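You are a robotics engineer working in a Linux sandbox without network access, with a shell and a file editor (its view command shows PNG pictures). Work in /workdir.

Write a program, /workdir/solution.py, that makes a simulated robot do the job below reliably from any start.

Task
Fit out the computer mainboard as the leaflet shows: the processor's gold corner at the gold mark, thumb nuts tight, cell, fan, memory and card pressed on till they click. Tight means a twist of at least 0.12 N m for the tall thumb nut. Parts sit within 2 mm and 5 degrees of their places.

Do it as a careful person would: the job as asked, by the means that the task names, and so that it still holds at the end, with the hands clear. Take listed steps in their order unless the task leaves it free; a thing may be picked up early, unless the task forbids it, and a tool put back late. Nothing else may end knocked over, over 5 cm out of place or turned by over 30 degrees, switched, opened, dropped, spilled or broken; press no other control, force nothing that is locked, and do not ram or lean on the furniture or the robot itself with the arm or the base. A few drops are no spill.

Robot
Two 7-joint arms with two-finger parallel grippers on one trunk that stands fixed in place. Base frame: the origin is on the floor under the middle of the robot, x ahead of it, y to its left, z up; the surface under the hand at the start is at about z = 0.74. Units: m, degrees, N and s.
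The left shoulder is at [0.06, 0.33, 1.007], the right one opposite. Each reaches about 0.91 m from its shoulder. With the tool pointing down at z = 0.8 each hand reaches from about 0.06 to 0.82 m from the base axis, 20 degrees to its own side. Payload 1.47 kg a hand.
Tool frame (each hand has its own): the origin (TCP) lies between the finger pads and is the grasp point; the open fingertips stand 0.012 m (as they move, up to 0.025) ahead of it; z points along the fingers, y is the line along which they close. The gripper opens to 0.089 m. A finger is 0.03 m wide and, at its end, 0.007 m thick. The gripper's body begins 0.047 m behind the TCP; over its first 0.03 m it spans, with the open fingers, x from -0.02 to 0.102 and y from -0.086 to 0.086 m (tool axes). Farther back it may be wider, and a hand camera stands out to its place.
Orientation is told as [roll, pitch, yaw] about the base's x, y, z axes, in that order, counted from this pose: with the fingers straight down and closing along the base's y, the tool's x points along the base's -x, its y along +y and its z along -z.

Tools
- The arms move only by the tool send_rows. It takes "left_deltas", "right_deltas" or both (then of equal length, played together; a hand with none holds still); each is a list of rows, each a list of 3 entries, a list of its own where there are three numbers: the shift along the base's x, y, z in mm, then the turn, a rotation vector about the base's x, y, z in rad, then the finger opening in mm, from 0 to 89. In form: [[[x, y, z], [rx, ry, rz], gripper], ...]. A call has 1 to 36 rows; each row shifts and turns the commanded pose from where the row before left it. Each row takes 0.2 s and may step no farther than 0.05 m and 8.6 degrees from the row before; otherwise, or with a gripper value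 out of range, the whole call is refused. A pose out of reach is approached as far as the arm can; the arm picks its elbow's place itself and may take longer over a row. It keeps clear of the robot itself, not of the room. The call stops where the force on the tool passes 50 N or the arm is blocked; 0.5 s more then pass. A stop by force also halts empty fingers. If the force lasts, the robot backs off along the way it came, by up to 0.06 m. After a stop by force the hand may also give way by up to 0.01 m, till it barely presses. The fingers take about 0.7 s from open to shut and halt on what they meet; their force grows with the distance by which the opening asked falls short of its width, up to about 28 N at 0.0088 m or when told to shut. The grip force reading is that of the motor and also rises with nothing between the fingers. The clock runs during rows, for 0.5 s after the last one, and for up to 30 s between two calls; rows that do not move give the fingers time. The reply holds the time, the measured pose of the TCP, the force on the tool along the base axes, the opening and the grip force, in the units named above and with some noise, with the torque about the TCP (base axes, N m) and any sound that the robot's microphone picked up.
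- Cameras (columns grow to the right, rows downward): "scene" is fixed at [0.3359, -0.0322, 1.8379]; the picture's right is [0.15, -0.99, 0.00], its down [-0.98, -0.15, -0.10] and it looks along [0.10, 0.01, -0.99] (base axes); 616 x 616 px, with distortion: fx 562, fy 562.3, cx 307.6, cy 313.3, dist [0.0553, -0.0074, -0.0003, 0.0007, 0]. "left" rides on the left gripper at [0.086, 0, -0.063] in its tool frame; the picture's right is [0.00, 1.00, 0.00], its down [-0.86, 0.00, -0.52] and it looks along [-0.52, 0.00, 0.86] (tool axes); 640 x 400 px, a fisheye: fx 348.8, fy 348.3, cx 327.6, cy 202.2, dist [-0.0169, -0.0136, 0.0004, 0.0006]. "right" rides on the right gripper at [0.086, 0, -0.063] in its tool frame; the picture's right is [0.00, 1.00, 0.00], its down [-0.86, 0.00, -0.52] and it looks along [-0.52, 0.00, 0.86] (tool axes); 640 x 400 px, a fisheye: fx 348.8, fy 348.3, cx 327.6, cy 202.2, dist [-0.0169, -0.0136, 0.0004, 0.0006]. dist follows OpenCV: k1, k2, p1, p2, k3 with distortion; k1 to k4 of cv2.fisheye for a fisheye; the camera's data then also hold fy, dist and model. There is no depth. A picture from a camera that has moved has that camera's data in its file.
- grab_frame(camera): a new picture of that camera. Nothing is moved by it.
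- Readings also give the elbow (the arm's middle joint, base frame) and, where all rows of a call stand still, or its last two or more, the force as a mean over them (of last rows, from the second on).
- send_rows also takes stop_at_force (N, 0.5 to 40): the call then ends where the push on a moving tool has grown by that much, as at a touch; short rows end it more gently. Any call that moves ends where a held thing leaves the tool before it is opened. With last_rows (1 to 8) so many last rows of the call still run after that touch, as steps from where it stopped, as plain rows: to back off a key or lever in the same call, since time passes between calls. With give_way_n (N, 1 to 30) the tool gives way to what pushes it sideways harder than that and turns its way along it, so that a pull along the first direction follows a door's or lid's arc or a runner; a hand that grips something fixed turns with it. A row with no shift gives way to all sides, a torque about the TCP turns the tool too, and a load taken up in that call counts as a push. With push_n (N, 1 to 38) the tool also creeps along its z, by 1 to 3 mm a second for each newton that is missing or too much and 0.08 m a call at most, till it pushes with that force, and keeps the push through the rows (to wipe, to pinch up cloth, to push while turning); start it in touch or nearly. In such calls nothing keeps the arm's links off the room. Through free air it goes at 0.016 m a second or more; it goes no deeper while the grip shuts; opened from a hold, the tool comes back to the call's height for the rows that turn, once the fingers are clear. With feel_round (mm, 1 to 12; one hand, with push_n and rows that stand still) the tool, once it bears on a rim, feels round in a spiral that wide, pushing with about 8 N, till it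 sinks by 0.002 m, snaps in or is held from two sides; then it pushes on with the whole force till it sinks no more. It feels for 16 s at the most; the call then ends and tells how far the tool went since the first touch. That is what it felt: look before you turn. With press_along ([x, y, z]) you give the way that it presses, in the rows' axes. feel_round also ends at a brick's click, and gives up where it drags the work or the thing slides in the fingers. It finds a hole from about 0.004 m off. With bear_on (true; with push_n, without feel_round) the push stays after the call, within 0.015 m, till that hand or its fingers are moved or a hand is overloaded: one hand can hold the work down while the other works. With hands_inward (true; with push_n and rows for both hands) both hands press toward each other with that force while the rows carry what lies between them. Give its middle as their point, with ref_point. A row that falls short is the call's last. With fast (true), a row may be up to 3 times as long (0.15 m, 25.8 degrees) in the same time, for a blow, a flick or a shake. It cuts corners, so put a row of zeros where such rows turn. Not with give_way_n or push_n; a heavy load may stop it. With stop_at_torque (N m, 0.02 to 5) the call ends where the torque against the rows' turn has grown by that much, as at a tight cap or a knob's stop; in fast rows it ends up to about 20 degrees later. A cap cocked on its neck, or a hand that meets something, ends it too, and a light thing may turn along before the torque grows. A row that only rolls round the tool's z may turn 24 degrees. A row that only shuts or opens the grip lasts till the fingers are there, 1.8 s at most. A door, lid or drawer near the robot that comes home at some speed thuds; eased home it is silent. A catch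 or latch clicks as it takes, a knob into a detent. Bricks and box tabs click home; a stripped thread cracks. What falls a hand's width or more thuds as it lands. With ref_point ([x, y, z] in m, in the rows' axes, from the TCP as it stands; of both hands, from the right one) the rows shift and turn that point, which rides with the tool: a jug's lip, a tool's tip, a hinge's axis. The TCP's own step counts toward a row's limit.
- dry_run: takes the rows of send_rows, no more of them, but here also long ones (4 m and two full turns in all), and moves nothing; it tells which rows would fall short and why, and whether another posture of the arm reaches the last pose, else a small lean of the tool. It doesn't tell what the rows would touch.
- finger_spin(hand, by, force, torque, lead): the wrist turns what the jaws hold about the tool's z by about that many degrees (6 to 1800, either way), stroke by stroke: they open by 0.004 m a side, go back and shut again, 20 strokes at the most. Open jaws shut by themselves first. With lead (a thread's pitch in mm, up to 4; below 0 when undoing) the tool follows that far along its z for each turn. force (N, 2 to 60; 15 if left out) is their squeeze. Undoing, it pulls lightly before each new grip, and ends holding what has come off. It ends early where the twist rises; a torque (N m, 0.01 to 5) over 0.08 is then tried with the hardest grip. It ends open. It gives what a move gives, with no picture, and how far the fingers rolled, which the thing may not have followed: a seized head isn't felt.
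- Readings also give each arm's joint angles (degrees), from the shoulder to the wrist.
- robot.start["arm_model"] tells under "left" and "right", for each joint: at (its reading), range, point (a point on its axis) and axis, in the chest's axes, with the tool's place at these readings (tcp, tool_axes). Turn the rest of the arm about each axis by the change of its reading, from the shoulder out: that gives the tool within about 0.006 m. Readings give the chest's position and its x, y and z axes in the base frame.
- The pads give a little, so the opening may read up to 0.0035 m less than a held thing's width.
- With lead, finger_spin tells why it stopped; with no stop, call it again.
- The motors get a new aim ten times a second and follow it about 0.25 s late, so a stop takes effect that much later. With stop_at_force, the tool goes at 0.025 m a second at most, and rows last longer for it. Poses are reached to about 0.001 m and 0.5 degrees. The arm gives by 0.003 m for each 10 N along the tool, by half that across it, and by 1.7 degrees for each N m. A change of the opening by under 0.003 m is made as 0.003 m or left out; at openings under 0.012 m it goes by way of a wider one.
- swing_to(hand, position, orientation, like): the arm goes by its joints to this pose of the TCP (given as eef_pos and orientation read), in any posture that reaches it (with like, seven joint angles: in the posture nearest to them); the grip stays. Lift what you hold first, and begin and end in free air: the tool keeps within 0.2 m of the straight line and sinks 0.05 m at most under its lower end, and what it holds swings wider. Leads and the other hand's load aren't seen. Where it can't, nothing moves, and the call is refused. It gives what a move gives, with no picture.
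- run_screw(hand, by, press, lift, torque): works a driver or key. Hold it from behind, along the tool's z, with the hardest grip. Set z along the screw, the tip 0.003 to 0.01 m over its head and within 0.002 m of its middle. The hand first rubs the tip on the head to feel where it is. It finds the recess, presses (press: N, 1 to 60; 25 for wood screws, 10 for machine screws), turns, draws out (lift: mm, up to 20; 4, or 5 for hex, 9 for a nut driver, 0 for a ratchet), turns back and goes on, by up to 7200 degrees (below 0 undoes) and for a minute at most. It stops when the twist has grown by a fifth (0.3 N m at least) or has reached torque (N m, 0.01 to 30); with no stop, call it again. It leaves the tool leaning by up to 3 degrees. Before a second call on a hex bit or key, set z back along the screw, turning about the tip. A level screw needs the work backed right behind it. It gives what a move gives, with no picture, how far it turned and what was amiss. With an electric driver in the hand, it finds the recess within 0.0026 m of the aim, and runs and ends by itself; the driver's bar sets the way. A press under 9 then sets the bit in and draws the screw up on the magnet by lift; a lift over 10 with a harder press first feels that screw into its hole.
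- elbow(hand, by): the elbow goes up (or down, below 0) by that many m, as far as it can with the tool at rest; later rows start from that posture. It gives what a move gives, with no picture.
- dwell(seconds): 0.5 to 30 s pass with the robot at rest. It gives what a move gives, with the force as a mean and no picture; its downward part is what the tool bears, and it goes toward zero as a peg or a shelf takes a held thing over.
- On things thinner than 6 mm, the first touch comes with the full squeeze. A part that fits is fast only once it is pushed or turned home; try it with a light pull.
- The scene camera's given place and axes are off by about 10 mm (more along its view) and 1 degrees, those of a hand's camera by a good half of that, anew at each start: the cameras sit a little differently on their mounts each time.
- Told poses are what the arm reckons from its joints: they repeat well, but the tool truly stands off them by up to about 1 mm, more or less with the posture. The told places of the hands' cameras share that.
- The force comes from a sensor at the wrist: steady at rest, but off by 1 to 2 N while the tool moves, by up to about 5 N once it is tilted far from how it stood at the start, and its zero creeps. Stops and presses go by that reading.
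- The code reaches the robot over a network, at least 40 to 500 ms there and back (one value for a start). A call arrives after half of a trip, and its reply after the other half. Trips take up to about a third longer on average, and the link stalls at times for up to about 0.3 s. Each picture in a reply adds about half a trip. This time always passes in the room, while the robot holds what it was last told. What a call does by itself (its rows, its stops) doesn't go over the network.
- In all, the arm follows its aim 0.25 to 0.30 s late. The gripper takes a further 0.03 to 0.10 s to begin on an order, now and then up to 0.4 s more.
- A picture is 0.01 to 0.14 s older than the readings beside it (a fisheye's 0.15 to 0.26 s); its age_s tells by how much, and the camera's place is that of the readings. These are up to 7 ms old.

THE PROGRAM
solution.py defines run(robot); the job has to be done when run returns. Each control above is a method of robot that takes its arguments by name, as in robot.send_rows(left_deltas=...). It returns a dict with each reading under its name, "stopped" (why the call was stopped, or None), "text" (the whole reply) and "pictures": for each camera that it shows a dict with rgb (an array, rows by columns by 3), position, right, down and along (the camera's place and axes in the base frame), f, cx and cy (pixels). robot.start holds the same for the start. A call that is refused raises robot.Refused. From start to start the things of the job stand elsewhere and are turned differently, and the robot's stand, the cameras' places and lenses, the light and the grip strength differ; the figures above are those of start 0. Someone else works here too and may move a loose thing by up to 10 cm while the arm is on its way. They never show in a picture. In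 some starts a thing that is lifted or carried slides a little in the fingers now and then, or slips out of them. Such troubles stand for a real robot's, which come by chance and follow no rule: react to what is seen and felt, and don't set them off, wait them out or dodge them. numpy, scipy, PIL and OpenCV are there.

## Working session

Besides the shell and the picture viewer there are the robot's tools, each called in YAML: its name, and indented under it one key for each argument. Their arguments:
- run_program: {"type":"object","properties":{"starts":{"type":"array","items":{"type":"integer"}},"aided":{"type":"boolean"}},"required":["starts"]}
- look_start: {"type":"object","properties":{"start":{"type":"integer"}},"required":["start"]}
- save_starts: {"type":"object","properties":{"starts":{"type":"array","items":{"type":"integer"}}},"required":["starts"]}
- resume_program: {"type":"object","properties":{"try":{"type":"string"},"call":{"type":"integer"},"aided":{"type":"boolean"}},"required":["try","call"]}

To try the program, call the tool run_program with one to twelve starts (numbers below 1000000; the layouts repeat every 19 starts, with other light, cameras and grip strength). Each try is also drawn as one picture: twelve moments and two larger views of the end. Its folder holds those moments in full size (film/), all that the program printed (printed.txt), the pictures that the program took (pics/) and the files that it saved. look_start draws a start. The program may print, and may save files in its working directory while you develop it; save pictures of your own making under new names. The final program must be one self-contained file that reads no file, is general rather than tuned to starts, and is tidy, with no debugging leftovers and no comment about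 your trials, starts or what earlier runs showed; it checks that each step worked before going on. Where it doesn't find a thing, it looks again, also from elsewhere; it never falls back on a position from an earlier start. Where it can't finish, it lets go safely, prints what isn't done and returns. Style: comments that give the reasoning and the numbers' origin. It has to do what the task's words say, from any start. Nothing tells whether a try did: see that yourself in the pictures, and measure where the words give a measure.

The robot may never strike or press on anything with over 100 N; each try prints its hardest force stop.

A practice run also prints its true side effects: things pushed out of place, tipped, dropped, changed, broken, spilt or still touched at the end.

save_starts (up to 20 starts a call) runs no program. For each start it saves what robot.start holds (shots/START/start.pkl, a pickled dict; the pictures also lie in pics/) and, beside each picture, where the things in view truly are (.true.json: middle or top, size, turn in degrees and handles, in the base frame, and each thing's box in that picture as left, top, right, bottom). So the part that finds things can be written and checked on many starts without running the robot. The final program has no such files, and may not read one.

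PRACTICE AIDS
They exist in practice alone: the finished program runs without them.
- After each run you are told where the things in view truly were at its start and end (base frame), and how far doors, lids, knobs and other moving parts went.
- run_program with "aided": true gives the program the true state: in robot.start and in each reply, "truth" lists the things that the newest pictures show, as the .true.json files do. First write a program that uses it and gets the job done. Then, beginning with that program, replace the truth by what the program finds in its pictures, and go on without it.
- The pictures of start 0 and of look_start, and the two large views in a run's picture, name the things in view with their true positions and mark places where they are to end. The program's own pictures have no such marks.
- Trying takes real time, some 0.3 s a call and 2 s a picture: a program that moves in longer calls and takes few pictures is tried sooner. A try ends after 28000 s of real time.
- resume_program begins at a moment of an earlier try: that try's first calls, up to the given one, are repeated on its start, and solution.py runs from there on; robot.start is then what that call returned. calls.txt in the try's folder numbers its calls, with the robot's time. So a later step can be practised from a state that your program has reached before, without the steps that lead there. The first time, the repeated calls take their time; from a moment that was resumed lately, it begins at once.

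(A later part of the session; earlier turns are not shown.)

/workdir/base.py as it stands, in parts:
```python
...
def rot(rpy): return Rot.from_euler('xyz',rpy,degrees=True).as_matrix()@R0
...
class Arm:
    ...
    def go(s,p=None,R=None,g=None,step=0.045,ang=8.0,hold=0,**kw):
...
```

run_program:
  starts: [0]
  aided: true

```text
start 0: the program ran to its end; ended at 20 s after 15 calls; force stops 0; side effects: none; picture: runs/003_start0/film.png
truly, at the start (base frame, m): computer mainboard middle [0.629, 0.021, 0.761], turned -88.0 degrees; processor middle [0.56, 0.205, 0.753], turned -90.0 degrees; finned heat sink middle [0.524, -0.182, 0.759], turned 176.0 degrees; nylon spacer middle [0.718, 0.228, 0.75], turned -31.0 degrees; nylon spacer middle [0.618, 0.328, 0.75], turned 126.0 degrees; nylon spacer middle [0.388, 0.355, 0.746], turned 30.0 degrees; nylon spacer middle [0.423, 0.043, 0.746], turned 33.0 degrees; coin cell middle [0.56, 0.29, 0.753], turned -90.0 degrees; tall thumb nut middle [0.711, 0.417, 0.747], turned -5.0 degrees; tall thumb nut middle [0.666, 0.306, 0.752], turned -138.0 degrees; tall thumb nut middle [0.664, 0.257, 0.752], turned -75.0 degrees; tall thumb nut middle [0.77, 0.211, 0.747], turned -8.0 degrees; square fan middle [0.394, -0.282, 0.747], turned 132.0 degrees; memory stick middle [0.679, -0.189, 0.761], turned -83.0 degrees; memory stick middle [0.684, -0.231, 0.761], turned -83.0 degrees; network card middle [0.636, -0.314, 0.752], turned -105.0 degrees
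truly, at the end (base frame, m): computer mainboard middle [0.629, 0.021, 0.761], turned -88.0 degrees; processor middle [0.56, 0.205, 0.753], turned -90.0 degrees; finned heat sink middle [0.524, -0.182, 0.759], turned 176.0 degrees; nylon spacer middle [0.718, 0.228, 0.75], turned -31.0 degrees; nylon spacer middle [0.618, 0.328, 0.75], turned 126.0 degrees; nylon spacer middle [0.423, 0.043, 0.746], turned 33.0 degrees; coin cell middle [0.56, 0.29, 0.753], turned -90.0 degrees; tall thumb nut middle [0.711, 0.417, 0.747], turned -5.0 degrees; tall thumb nut middle [0.666, 0.306, 0.752], turned -138.0 degrees; tall thumb nut middle [0.664, 0.257, 0.752], turned -75.0 degrees; tall thumb nut middle [0.77, 0.211, 0.747], turned -8.0 degrees; square fan middle [0.394, -0.282, 0.747], turned 132.0 degrees; memory stick middle [0.679, -0.189, 0.761], turned -83.0 degrees; memory stick middle [0.684, -0.231, 0.761], turned -83.0 degrees; network card middle [0.636, -0.314, 0.752], turned -105.0 degrees; mainboard leaflet middle [0.895, 0.027, 0.873], turned -90.0 degrees
7]
left_elbow: [0.0649, 0.405, 1.295]
right_eef_pos: [0.4874, -0.3202, 0.9658]
right_orientation: [-0.4, -0.5, 0.5]
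right_ft_force: [-0.4, 0.0, -0.2]
right_wrist_torque: [0.01, -0.06, -0.02]
right_opening: 0.0888
right_finger_force: 0.0
right_joint angles: [85.3, -35.6, -71.4, 124.0, -35.9, 72.2, -150.5]
right_elbow: [0.0968, -0.4902, 1.2549]
right joints allow a turn about the tool's z of: [350.0, -40.0]
the right forearm leant on something, up to 43 N
chest position: [0.0003, 0.0004, 1.0073]
chest axes: [[1.0, 0.0, -0.0004], [0.0, 1.0, -0.0006], [0.0004, 0.0006, 1.0]]
stops so far: 1
stopped in row 3 (right hand): the arm was blocked (forearm on something outside); the commanded pose is now the measured one
dict_keys(['stopped', 'text', 'clock', 'left_eef_pos', 'left_orientation', 'left_ft_force', 'left_wrist_torque', 'left_opening', 'left_finger_force', 'left_joint angles', 'left_elbow', 'right_eef_pos', 'right_orientation', 'right_ft_force', 'right_wrist_torque', 'right_opening', 'right_finger_force', 'right_joint angles', 'right_elbow', "right joints allow a turn about the tool's z of", 'the right forearm leant on something, up to 43 N', 'chest position', 'chest axes', 'stops so far', 'stopped in row 3 (right hand)', 'truth', 'pictures'])
left go [0.66 0.12 0.98] [  0. -25.   0.] 88.8 -> [0.6597 0.12   0.98  ] [0.0, -25.0, 0.1] F [0.4, 0.0, 0.4] open 0.0888 0.0 stop None pics [] 1.0s
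1.0580151081085205
left go [0.7  0.12 0.9 ] [  0. -25.   0.] 88.8 -> [0.6995 0.1191 0.9001] [0.0, -25.1, 0.1] F [0.3, -0.1, 0.4] open 0.0888 0.1 stop None pics [] 0.9s
1.104013442993164
left go [ 0.66 -0.02  0.98] [  0. -25.   0.] 88.8 -> [ 0.6594 -0.0217  0.9809] [0.0, -25.1, 0.1] F [0.0, -0.2, 0.6] open 0.0888 0.0 stop None pics [] 0.9s
0.899467945098877
left go [ 0.7  -0.02  0.9 ] [  0. -25.   0.] 88.8 -> [ 0.7001 -0.0208  0.9012] [0.0, -25.1, 0.1] F [0.4, -0.2, 0.6] open 0.0888 0.0 stop None pics [] 0.9s
1.124413013458252
left go [0.64 0.02 0.88] [0. 0. 0.] 88.8 -> [0.6404 0.0195 0.8792] [-0.2, 0.0, -0.2] F [-0.3, 0.2, 0.2] open 0.0888 0.1 stop None pics [] 1.1s
2.6556103229522705
left go [0.64 0.02 0.83] [0. 0. 0.] 88.8 -> [0.6404 0.0193 0.83  ] [-0.2, 0.0, -0.2] F [-0.2, 0.1, 0.3] open 0.0888 0.0 stop None pics [] 0.7s
1.3818354606628418
left go [0.7  0.02 0.84] [ 0. 25.  0.] 88.8 -> [0.664  0.0197 0.8332] [0.0, 10.1, -0.3] F [-0.3, -0.1, 0.0] open 0.0888 0.1 stop None pics [] 0.8s
0.972480297088623
taken
dict_keys(['stopped', 'text', 'taken', 'truth', 'pictures'])
```

```bash
cd /workdir; ls -R runs/003_start0; cut -c1-400 runs/003_start0/printed.txt | head -40; cat runs/003_start0/calls.txt
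```

```text
runs/003_start0:
calls.txt
film
film.png
pics
printed.txt
solution.py

runs/003_start0/film:
00_0s.png
01_0s.png
02_6s.png
03_6s.png
04_6s.png
05_12s.png
06_12s.png
07_17s.png
08_17s.png
09_17s.png
10_20s.png
11_20s.png

runs/003_start0/pics:
000_left.json
000_left.png
000_right.json
000_right.png
000_scene.json
000_scene.png
003_left.json
003_left.png
006_left.json
006_left.png
008_left.json
008_left.png
011_left.json
011_left.png
013_left.json
013_left.png
016_left.json
016_left.png
018_left.json
018_left.png
/workdir/runs/003_start0 ['.link', 'solution.py', 'printed.txt', 'pics'] solution.py
['Refused', '__class__', '__delattr__', '__dict__', '__dir__', '__doc__', '__eq__', '__firstlineno__', '__format__', '__ge__', '__getattr__', '__getattribute__', '__getstate__', '__gt__', '__hash__', '__init__', '__init_subclass__', '__le__', '__lt__', '__module__', '__ne__', '__new__', '__reduce__', '__reduce_ex__', '__repr__', '__setattr__', '__sizeof__', '__static_attributes__', '__str__', '__s
[{'name': 'computer mainboard', 'centre': [0.629, 0.021, 0.761], 'size': [0.212, 0.212, 0.043], 'yaw': -88.0, 'tilt': 0, 'foot_top_z': [0.74, 0.783]}, {'name': 'processor', 'centre': [0.56, 0.205, 0.753], 'size': [0.037, 0.037, 0.004], 'yaw': -90.0, 'tilt': 0, 'foot_top_z': [0.751, 0.755]}, {'name': 'finned heat sink', 'centre': [0.524, -0.182, 0.759], 'size': [0.089, 0.089, 0.039], 'yaw': 176.0, 
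right go [ 0.45 -0.35  0.95] [0. 0. 0.] 88.8 -> [ 0.4874 -0.3202  0.9658] [-0.4, -0.5, 0.5] F [-0.4, 0.0, -0.2] open 0.0888 0.0 stop stopped in row 3 (right hand): the arm was blocked (forearm on something outside); the commanded pose is now the measured one pics [] 0.6s
clock: 1.4
left_eef_pos: [0.4267, 0.1798, 1.0763]
left_orientation: [0.0, 0.0, 0.0]
left_ft_force: [0.0, 0.1, 0.1]
left_wrist_torque: [0.0, 0.01, 0.01]
left_opening: 0.0888
left_finger_force: 0.1
left_joint angles: [68.4, -21.2, -37.8, 115.1, -13.0, 82.2, -145.7]
left_elbow: [0.0649, 0.405, 1.295]
right_eef_pos: [0.4874, -0.3202, 0.9658]
right_orientation: [-0.4, -0.5, 0.5]
right_ft_force: [-0.4, 0.0, -0.2]
right_wrist_torque: [0.01, -0.06, -0.02]
right_opening: 0.0888
right_finger_force: 0.0
right_joint angles: [85.3, -35.6, -71.4, 124.0, -35.9, 72.2, -150.5]
right_elbow: [0.0968, -0.4902, 1.2549]
right joints allow a turn about the tool's z of: [350.0, -40.0]
the right forearm leant on something, up to 43 N
chest position: [0.0003, 0.0004, 1.0073]
chest axes: [[1.0, 0.0, -0.0004], [0.0, 1.0, -0.0006], [0.0004, 0.0006, 1.0]]
stops so far: 1
stopped in row 3 (right hand): the arm was blocked (forearm on something outside); the commanded pose is now the measured one
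dict_keys(['stopped', 'text', 'clock', 'left_eef_pos', 'left_orientation', 'left_ft_force', 'left_wrist_torque', 'left_opening', 'left_finger_force', 'left_joint angles', 'left_elbow', 'right_eef_pos', 'right_orientation', 'right_ft_force', 'right_wrist_torque', 'right_opening', 'right_finger_force', 'right_joint angles', 'right_elbow', "right joints allow a turn about the tool's z of", 'the right
left go [0.66 0.12 0.98] [  0. -25.   0.] 88.8 -> [0.6597 0.12   0.98  ] [0.0, -25.0, 0.1] F [0.4, 0.0, 0.4] open 0.0888 0.0 stop None pics [] 1.0s
1.0580151081085205
left go [0.7  0.12 0.9 ] [  0. -25.   0.] 88.8 -> [0.6995 0.1191 0.9001] [0.0, -25.1, 0.1] F [0.3, -0.1, 0.4] open 0.0888 0.1 stop None pics [] 0.9s
1.104013442993164
left go [ 0.66 -0.02  0.98] [  0. -25.   0.] 88.8 -> [ 0.6594 -0.0217  0.9809] [0.0, -25.1, 0.1] F [0.0, -0.2, 0.6] open 0.0888 0.0 stop None pics [] 0.9s
0.899467945098877
left go [ 0.7  -0.02  0.9 ] [  0. -25.   0.] 88.8 -> [ 0.7001 -0.0208  0.9012] [0.0, -25.1, 0.1] F [0.4, -0.2, 0.6] open 0.0888 0.0 stop None pics [] 0.9s
1.124413013458252
left go [0.64 0.02 0.88] [0. 0. 0.] 88.8 -> [0.6404 0.0195 0.8792] [-0.2, 0.0, -0.2] F [-0.3, 0.2, 0.2] open 0.0888 0.1 stop None pics [] 1.1s
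2.6556103229522705
left go [0.64 0.02 0.83] [0. 0. 0.] 88.8 -> [0.6404 0.0193 0.83  ] [-0.2, 0.0, -0.2] F [-0.2, 0.1, 0.3] open 0.0888 0.0 stop None pics [] 0.7s
1.3818354606628418
1 1.4 s send_rows
2 3.6 s send_rows
3 4.0 s grab_frame
4 6.3 s send_rows
5 6.7 s grab_frame
6 8.8 s send_rows
7 9.3 s grab_frame
8 11.6 s send_rows
9 12.0 s grab_frame
10 14.8 s send_rows
11 15.2 s grab_frame
12 16.7 s send_rows
13 17.2 s grab_frame
14 18.9 s send_rows
15 19.3 s grab_frame
```

View /workdir/runs/003_start0/film.png

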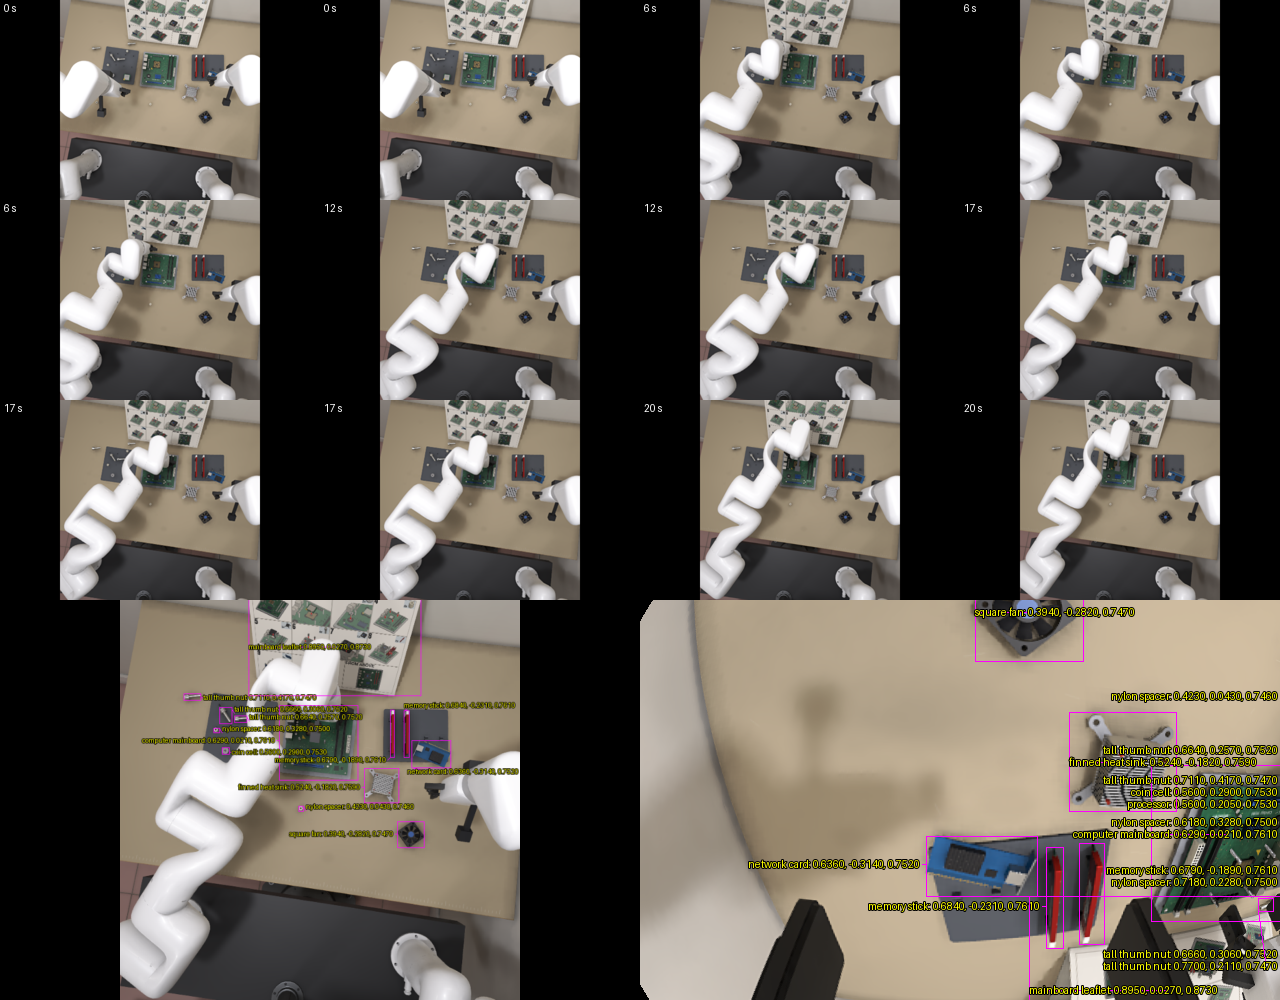

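```bash
cd /workdir; cat > mont.py <<'EOF'
import sys
from PIL import Image, ImageDraw
# usage: mont.py out cols scale files...
out=sys.argv[1]; cols=int(sys.argv[2]); sc=float(sys.argv[3]); fs=sys.argv[4:]
ims=[Image.open(f).convert('RGB') for f in fs]
ims=[i.resize((int(i.width*sc),int(i.height*sc)),Image.LANCZOS) for i in ims]
w=max(i.width for i in ims); h=max(i.height for i in ims)
W=Image.new('RGB',(w*cols,h*((len(ims)+cols-1)//cols)))
for j,(i,f) in enumerate(zip(ims,fs)):
    ImageDraw.Draw(i).text((3,3),f.split('/')[-1],fill=(255,0,255))
    W.paste(i,((j%cols)*w,(j//cols)*h))
W.save(out)
EOF
P=runs/003_start0/pics; python mont.py v/a.png 2 1.5 $P/003_left.png $P/006_left.png $P/008_left.png $P/011_left.png;  python mont.py v/b.png 1 2 $P/013_left.png $P/016_left.png
```

```text
(no output)
```

View /workdir/v/a.png

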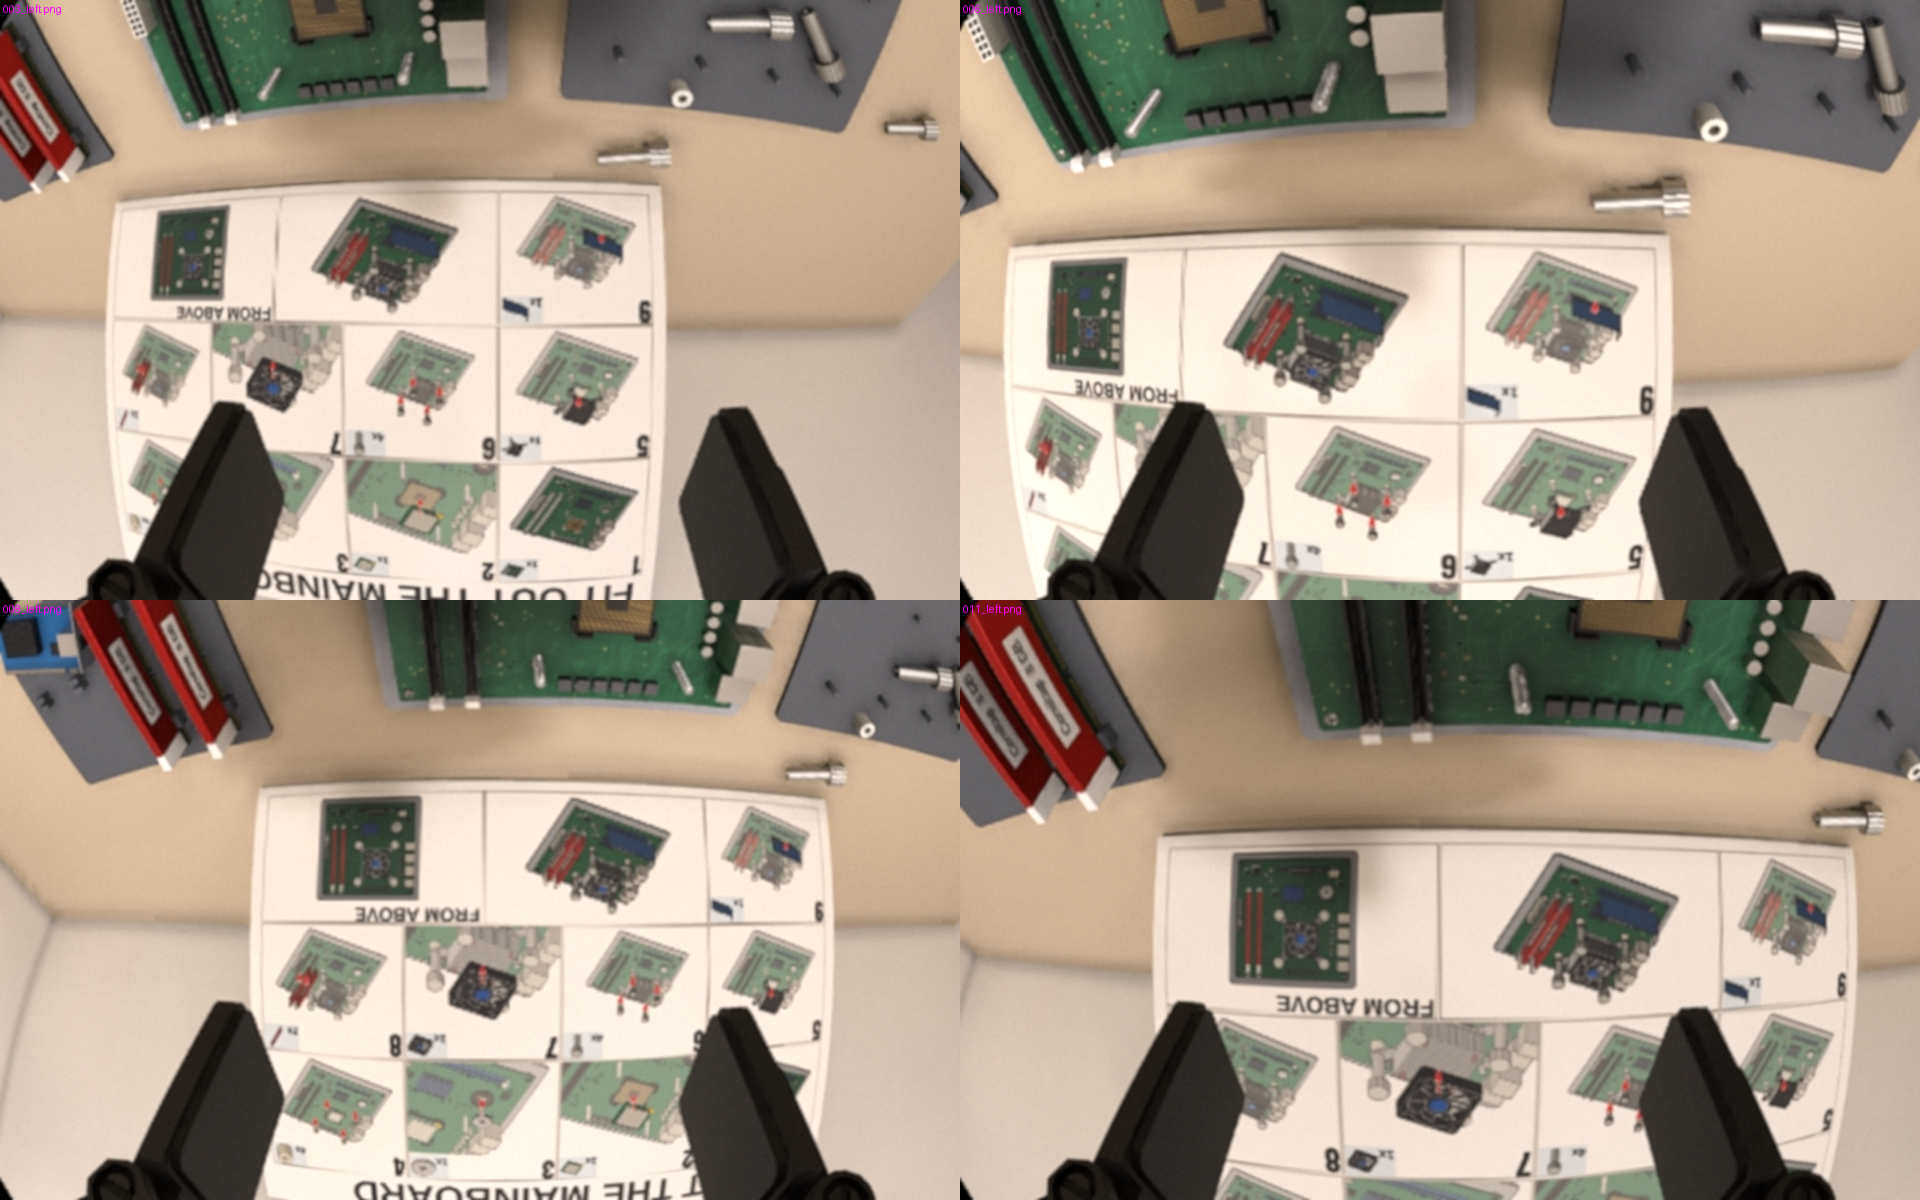

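View /workdir/v/b.png

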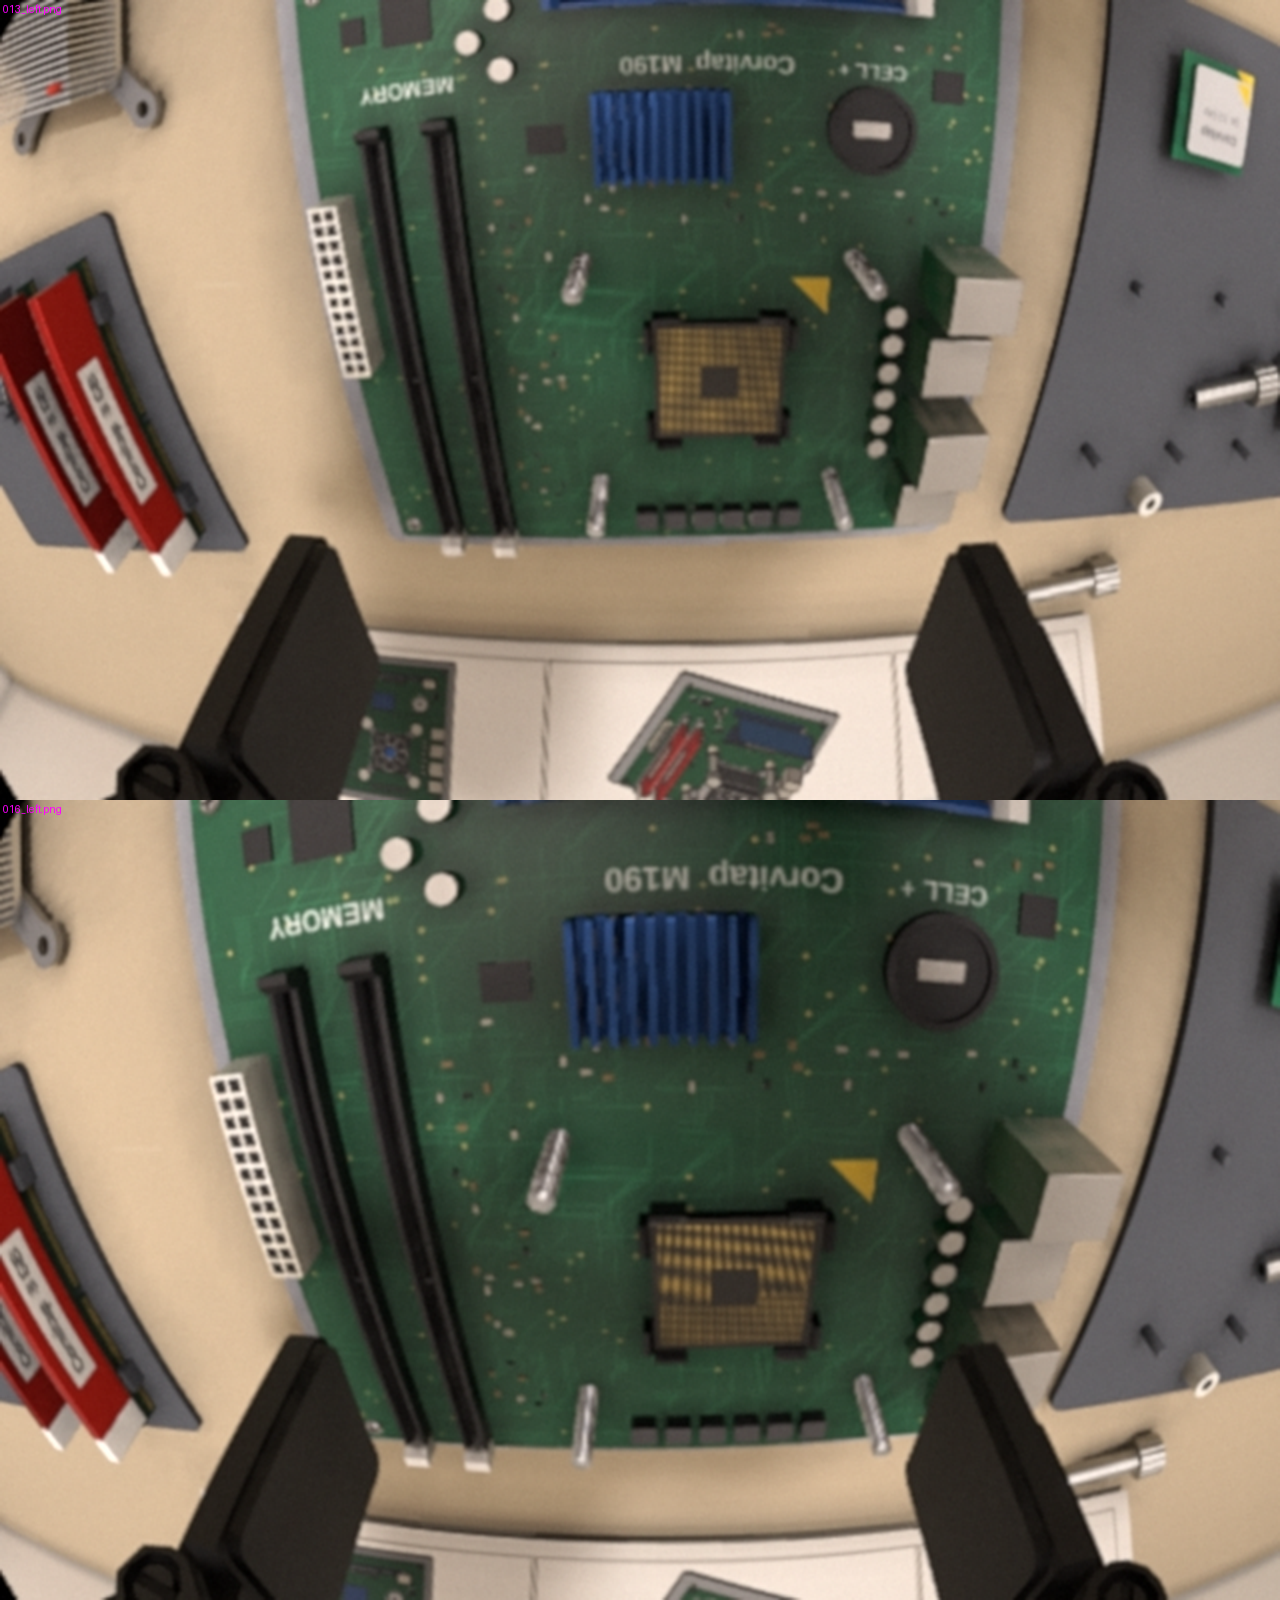

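```bash
cd /workdir; cat > geo.py <<'EOF'
import numpy as np, cv2, json, pickle
from PIL import Image
from scipy.spatial.transform import Rotation as Rot
class Cam:
    def __init__(s,d,rgb=None):
        s.p=np.array(d['position'],float)
        M=np.array([d['right'],d['down'],d['along']],float).T
        u,_,vt=np.linalg.svd(M); s.R=u@vt
        s.f=np.array([d['f'],d.get('fy',d['f'])]); s.c=np.array([d['cx'],d['cy']]); s.k=np.array(d['dist'],float); s.model=d['model']
        s.rgb=d.get('rgb') if rgb is None else rgb
    def project(s,P):
        P=np.asarray(P,float); q=(P-s.p)@s.R
        if s.model=='fisheye':
            r=np.hypot(q[...,0],q[...,1]); th=np.arctan2(r,q[...,2]); t2=th*th; k=s.k
            d=th*(1+t2*(k[0]+t2*(k[1]+t2*(k[2]+t2*k[3]))))/np.maximum(r,1e-12)
            uv=q[...,:2]*d[...,None]*s.f+s.c
            uv[th>1.35]=-1e4
            return uv
        z=np.maximum(q[...,2],1e-6); x=q[...,0]/z; y=q[...,1]/z; r2=x*x+y*y; k=s.k
        g=1+r2*(k[0]+r2*(k[1]+r2*k[4]))
        uv=np.stack([x*g+2*k[2]*x*y+k[3]*(r2+2*x*x), y*g+k[2]*(r2+2*y*y)+2*k[3]*x*y],-1)*s.f+s.c
        uv[(r2>1.5)]=-1e4
        return uv
    def ray(s,uv):
        uv=np.asarray(uv,float); m=(uv-s.c)/s.f
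        if s.model=='fisheye':
            rd=np.linalg.norm(m,axis=-1); th=rd.copy(); k=s.k
            for _ in range(12):
                t2=th*th; th=rd/(1+t2*(k[0]+t2*(k[1]+t2*(k[2]+t2*k[3]))))
            q=np.concatenate([m*(np.sin(th)/np.maximum(rd,1e-12))[...,None],np.cos(th)[...,None]],-1)
        else:
            K=np.array([[s.f[0],0,s.c[0]],[0,s.f[1],s.c[1]],[0,0,1]])
            m=cv2.undistortPoints(uv.reshape(-1,1,2),K,s.k).reshape(uv.shape)
            q=np.concatenate([m,np.ones(m.shape[:-1]+(1,))],-1); q/=np.linalg.norm(q,axis=-1,keepdims=True)
        return q@s.R.T
    def onz(s,uv,z):
        d=s.ray(uv); return s.p+d*((z-s.p[2])/d[...,2])[...,None]
    def ortho(s,o,ex,ey,w,h,res):
        u,v=np.meshgrid(np.arange(w)*res,np.arange(h)*res)
        P=np.asarray(o)+u[...,None]*np.asarray(ex)+v[...,None]*np.asarray(ey)
        uv=s.project(P).astype(np.float32)
        return cv2.remap(s.rgb,uv[...,0],uv[...,1],cv2.INTER_CUBIC)
def load(path):
    return Cam(json.load(open(path[:-4]+'.json')),np.array(Image.open(path).convert('RGB')))
def save(path,im): Image.fromarray(np.ascontiguousarray(im)).save(path)
def tile(ims,cols):
    h=max(i.shape[0] for i in ims); w=max(i.shape[1] for i in ims)
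    W=np.zeros((h*((len(ims)+cols-1)//cols),w*cols,3),np.uint8)
    for j,i in enumerate(ims):
        if i.ndim==2: i=np.dstack([i]*3)
        W[(j//cols)*h:(j//cols)*h+i.shape[0],(j%cols)*w:(j%cols)*w+i.shape[1]]=i
    return W
EOF
python -c "
from geo import *
ims=[]
for i in [1,2,7,8,9,15,16,18,11]:
    c=load(f'shots/{i}/pics/000_scene.png')
    im=c.ortho([1.2,0.9,0.74],[0,-1,0],[-1,0,0],600,380,0.003)
    for y in np.arange(-0.8,0.9,0.2):
        u=int((0.9-y)/0.003); im[:,u]=im[:,u]//2; cv2.putText(im,'%.1f'%y,(u,370),0,0.4,(255,0,0))
    for x in np.arange(0.2,1.2,0.2):
        v=int((1.2-x)/0.003); im[v]=im[v]//2; cv2.putText(im,'%.1f'%x,(0,v),0,0.4,(255,0,0))
    cv2.putText(im,str(i),(30,20),0,0.6,(255,0,255))
    ims.append(im)
save('v/a.png',tile(ims,3))
"
```

```text
(no output)
```

View /workdir/v/a.png

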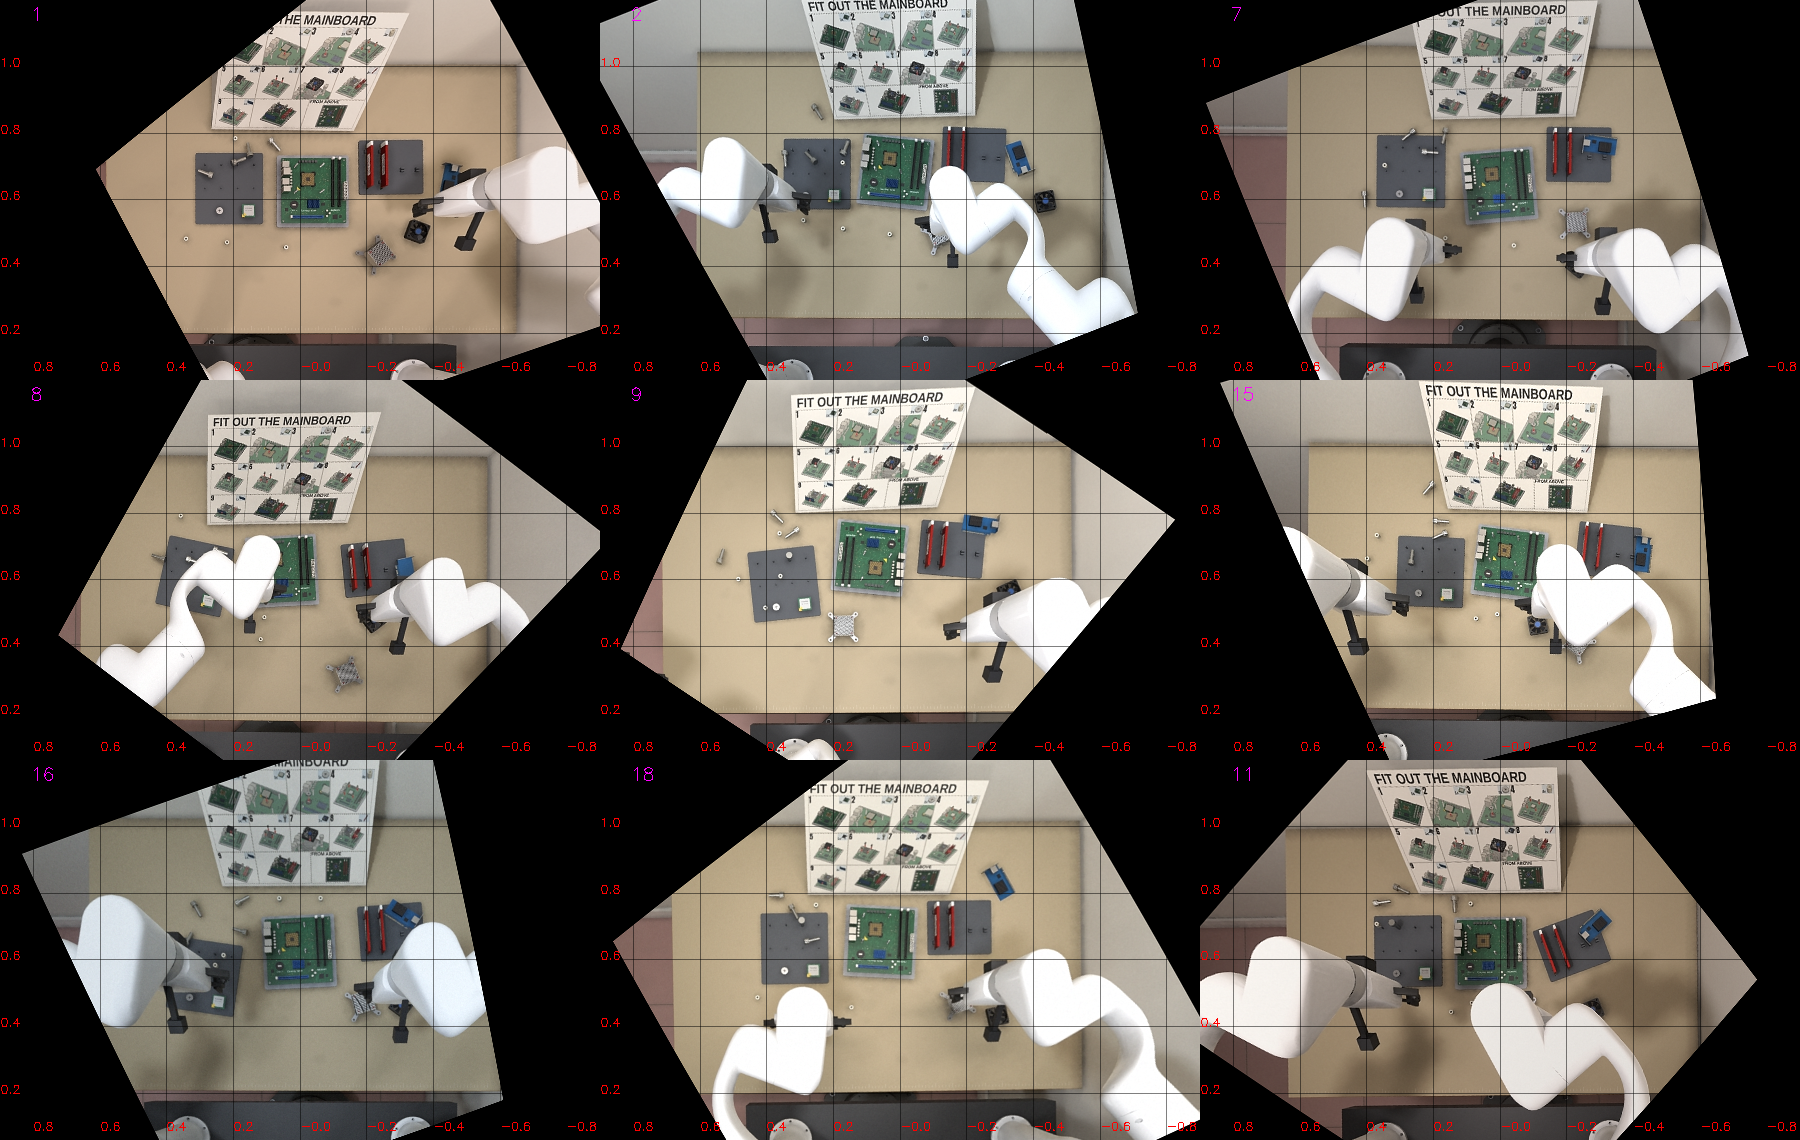

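```bash
cd /workdir; cat > kin.py <<'EOF'
import numpy as np
from scipy.spatial.transform import Rotation as Rot
def axrot(a,t):
    K=np.array([[0,-a[2],a[1]],[a[2],0,-a[0]],[-a[1],a[0],0]]); return np.eye(3)+np.sin(t)*K+(1-np.cos(t))*K@K
class Kin:
    def __init__(s,start,n):
        m=start['arm_model'][n]; C=np.array(start['chest axes']).T; o=np.array(start['chest position'])
        s.q0=np.array(m['at']); s.P=np.array(m['point'])@C.T+o; s.A=np.array(m['axis'])@C.T; s.A/=np.linalg.norm(s.A,axis=1)[:,None]
        s.tcp=C@np.array(m['tcp'])+o; s.T=C@np.array(m['tool_axes']).T; s.rng=np.array(m['range'])
    def fk(s,q):
        R=np.eye(3); t=np.zeros(3); P=[];A=[]
        for i in range(7):
            P.append(R@s.P[i]+t); A.append(R@s.A[i])
            Q=axrot(s.A[i],np.radians(q[i]-s.q0[i])); t=t+R@(s.P[i]-Q@s.P[i]); R=R@Q
        return R@s.tcp+t,R@s.T,np.array(P),np.array(A)
    def ik(s,p,R,q,qpref=None,it=60):
        q=np.array(q,float)
        for _ in range(it):
            tp,tR,P,A=s.fk(q)
            e=np.r_[p-tp,0.3*Rot.from_matrix(R@tR.T).as_rotvec()]
            J=np.vstack([np.cross(A,tp-P).T,0.3*A.T])
            Ji=J.T@np.linalg.inv(J@J.T+1e-4*np.eye(6))
            dq=Ji@e
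            if qpref is not None: dq+=(np.eye(7)-np.linalg.pinv(J)@J)@np.radians(qpref-q)*0.3
            m=np.abs(dq).max()
            if m>0.3: dq*=0.3/m
            q=np.clip(q+np.degrees(dq),s.rng[:,0],s.rng[:,1])
        return q,np.linalg.norm(e)
EOF
python -c "
from kin import *
import pickle
np.set_printoptions(precision=4,suppress=True)
for i in range(19):
    d=pickle.load(open(f'shots/{i}/start.pkl','rb'))
    print(i,d['left_joint angles'],d['right_joint angles'],d['right_elbow'])
for n in ['left','right']:
    k=Kin(d,n); print(k.fk(np.zeros(7)))
"
cat > solution.py <<'EOF'
import sys,os
sys.path.insert(0,'/workdir')
from base import *
from kin import *
def run(robot):
    L=Arm(robot,'left'); R=Arm(robot,'right')
    def show(r,n): print('   q',r[n+'_joint angles'],'elbow',r[n+'_elbow'])
    r=robot.dry_run(right_deltas=[[[100,0,-50],[0,0,0],89]]); print(r['text']); print(r.keys())
    r=robot.dry_run(right_deltas=[[[300,0,-200],[0,0,0],89]]); print(r['text'])
    r=robot.elbow(hand='right',by=0.1); print(r['text'])
    r=robot.elbow(hand='right',by=0.1); show(r,'right')
    r=robot.dwell(seconds=2); show(r,'right')
    r=L.go([0.35,0.4,0.95]); show(r,'left')
    for p,o in [([0.60,-0.30,0.90],[0,0,0]),([0.66,-0.31,0.84],[0,0,0]),([0.66,-0.31,0.84],[0,0,90]),([0.66,-0.31,0.84],[0,0,180]),([0.66,-0.31,0.84],[0,0,90]),([0.66,-0.31,0.84],[0,0,0]),([0.70,-0.21,0.84],[0,0,0]),([0.55,-0.18,0.83],[0,0,0]),([0.55,-0.18,0.83],[0,0,90]),([0.42,-0.28,0.82],[0,0,0]),([0.42,-0.28,0.9],[0,0,0]),([0.6,0.02,0.9],[0,0,0])]:
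        r=R.go(p,rot(o)); show(r,'right')
        if r['stopped']: return
        robot.grab_frame(camera='right')
EOF
```

```text
0 [68.4, -21.3, -37.9, 115.1, -13.0, 82.2, -145.7] [106.2, -31.3, -86.5, 109.6, -32.4, 75.1, -150.4] [0.1521, -0.459, 1.2592]
1 [-34.2, 8.2, -3.4, 104.0, 0.5, 67.8, 142.3] [81.8, -10.0, -66.9, 118.3, -10.1, 65.9, -160.7] [0.104, -0.367, 1.299]
2 [79.3, -16.6, -62.6, 118.9, -15.8, 69.6, -156.8] [83.2, -20.8, -51.3, 122.3, -17.0, 71.7, -140.9] [0.092, -0.4079, 1.293]
3 [109.5, -43.6, -80.9, 101.9, -43.0, 87.6, -145.5] [86.5, -21.0, -51.7, 114.5, -16.8, 79.3, -139.9] [0.0969, -0.407, 1.292]
4 [38.8, -18.4, -15.1, 121.1, -4.9, 76.9, -154.4] [66.4, -34.2, -39.1, 127.9, -21.1, 80.5, -144.0] [0.038, -0.463, 1.2719]
5 [81.7, -46.7, -45.2, 124.3, -31.2, 92.1, -134.1] [26.8, -2.5, 5.2, 107.3, 0.2, 75.1, -148.1] [0.093, -0.3081, 1.3021]
6 [104.7, -43.7, -85.2, 106.0, -44.0, 81.8, -150.6] [50.0, -15.9, -23.8, 123.1, -6.7, 71.6, -150.9] [0.054, -0.37, 1.302]
7 [39.4, -13.2, -13.8, 123.4, -3.4, 69.5, -152.7] [81.3, -31.6, -48.3, 122.7, -23.4, 80.2, -138.3] [0.0799, -0.4579, 1.2749]
8 [106.7, -29.0, -77.6, 115.6, -29.5, 73.5, -140.0] [42.2, -7.9, -13.3, 117.1, -2.1, 70.6, -150.2] [0.0761, -0.3321, 1.3042]
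9 [-35.9, -16.0, -16.6, 118.0, -4.6, 77.5, 129.1] [35.4, -10.1, 4.1, 110.8, 0.7, 79.2, -140.7] [0.058, -0.327, 1.3053]
10 [-85.9, 37.2, 104.4, 110.7, -36.3, 81.8, -152.1] [83.0, -21.3, -49.9, 117.9, -16.5, 76.8, -140.9] [0.0911, -0.4092, 1.292]
11 [40.3, -12.3, -13.4, 115.9, -2.9, 76.1, -152.1] [59.1, -24.6, -21.2, 118.8, -8.7, 84.5, -139.4] [0.0371, -0.4059, 1.294]
12 [39.8, -13.1, -13.7, 120.4, -3.2, 72.4, -152.5] [78.7, -34.3, -47.9, 127.5, -25.3, 78.3, -138.3] [0.072, -0.4711, 1.2688]
13 [70.7, -21.5, -48.3, 117.1, -16.2, 78.1, -152.0] [81.8, -27.4, -50.6, 126.0, -21.7, 73.4, -139.1] [0.0851, -0.4401, 1.2829]
14 [-53.0, -33.3, 42.0, 128.9, 22.1, 78.0, 159.2] [30.5, -4.5, 0.1, 109.8, 0.0, 74.6, -149.3] [0.0849, -0.315, 1.3031]
15 [63.4, -24.2, -34.6, 117.1, -13.5, 83.3, -147.0] [83.0, -22.3, -51.5, 123.8, -18.3, 71.4, -140.3] [0.0909, -0.4148, 1.2912]
16 [38.4, -17.7, -14.2, 115.3, -4.4, 82.0, -154.5] [79.6, -34.2, -47.3, 124.9, -25.1, 80.9, -137.8] [0.074, -0.4699, 1.2689]
17 [79.0, -29.6, -56.4, 127.0, -25.6, 72.3, -145.2] [83.4, -18.1, -49.9, 115.5, -14.1, 76.7, -141.8] [0.0929, -0.393, 1.2959]
18 [34.1, -31.1, -17.0, 129.5, -8.8, 80.7, -159.1] [41.7, -6.9, -12.8, 120.0, -1.7, 66.8, -150.4] [0.0789, -0.328, 1.3041]
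(array([-0.0411,  0.3299,  1.8894]), array([[-1.    ,  0.0001, -0.0001],
       [-0.0001, -1.    , -0.    ],
       [-0.0001, -0.    ,  1.    ]]), array([[ 0.06  ,  0.33  ,  1.0072],
       [ 0.06  ,  0.33  ,  1.0072],
       [ 0.06  ,  0.33  ,  1.3002],
       [ 0.1125,  0.33  ,  1.3002],
       [ 0.035 ,  0.33  ,  1.6426],
       [ 0.035 ,  0.33  ,  1.6426],
       [-0.041 ,  0.33  ,  1.7396]]), array([[ 0.    ,  0.    , -1.    ],
       [-0.0001,  1.    ,  0.    ],
       [ 0.0001, -0.    , -1.    ],
       [-0.    ,  1.    ,  0.0001],
       [ 0.0001,  0.0001, -1.    ],
       [-0.    ,  1.    ,  0.0001],
       [ 0.0001,  0.    , -1.    ]]))
(array([-0.0411, -0.33  ,  1.8894]), array([[-1.    ,  0.    , -0.0001],
       [-0.    , -1.    ,  0.0001],
       [-0.0001,  0.0001,  1.    ]]), array([[ 0.06  , -0.33  ,  1.0072],
       [ 0.06  , -0.33  ,  1.0072],
       [ 0.06  , -0.3301,  1.3002],
       [ 0.1124, -0.33  ,  1.3002],
       [ 0.0349, -0.33  ,  1.6427],
       [ 0.0349, -0.33  ,  1.6427],
       [-0.0411, -0.33  ,  1.7396]]), array([[ 0.    ,  0.    ,  1.    ],
       [ 0.0001,  1.    ,  0.    ],
       [-0.    ,  0.    ,  1.    ],
       [ 0.0001,  1.    , -0.    ],
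       [-0.0001,  0.    ,  1.    ],
       [ 0.0001,  1.    , -0.0001],
       [-0.0001,  0.0001,  1.    ]]))
```

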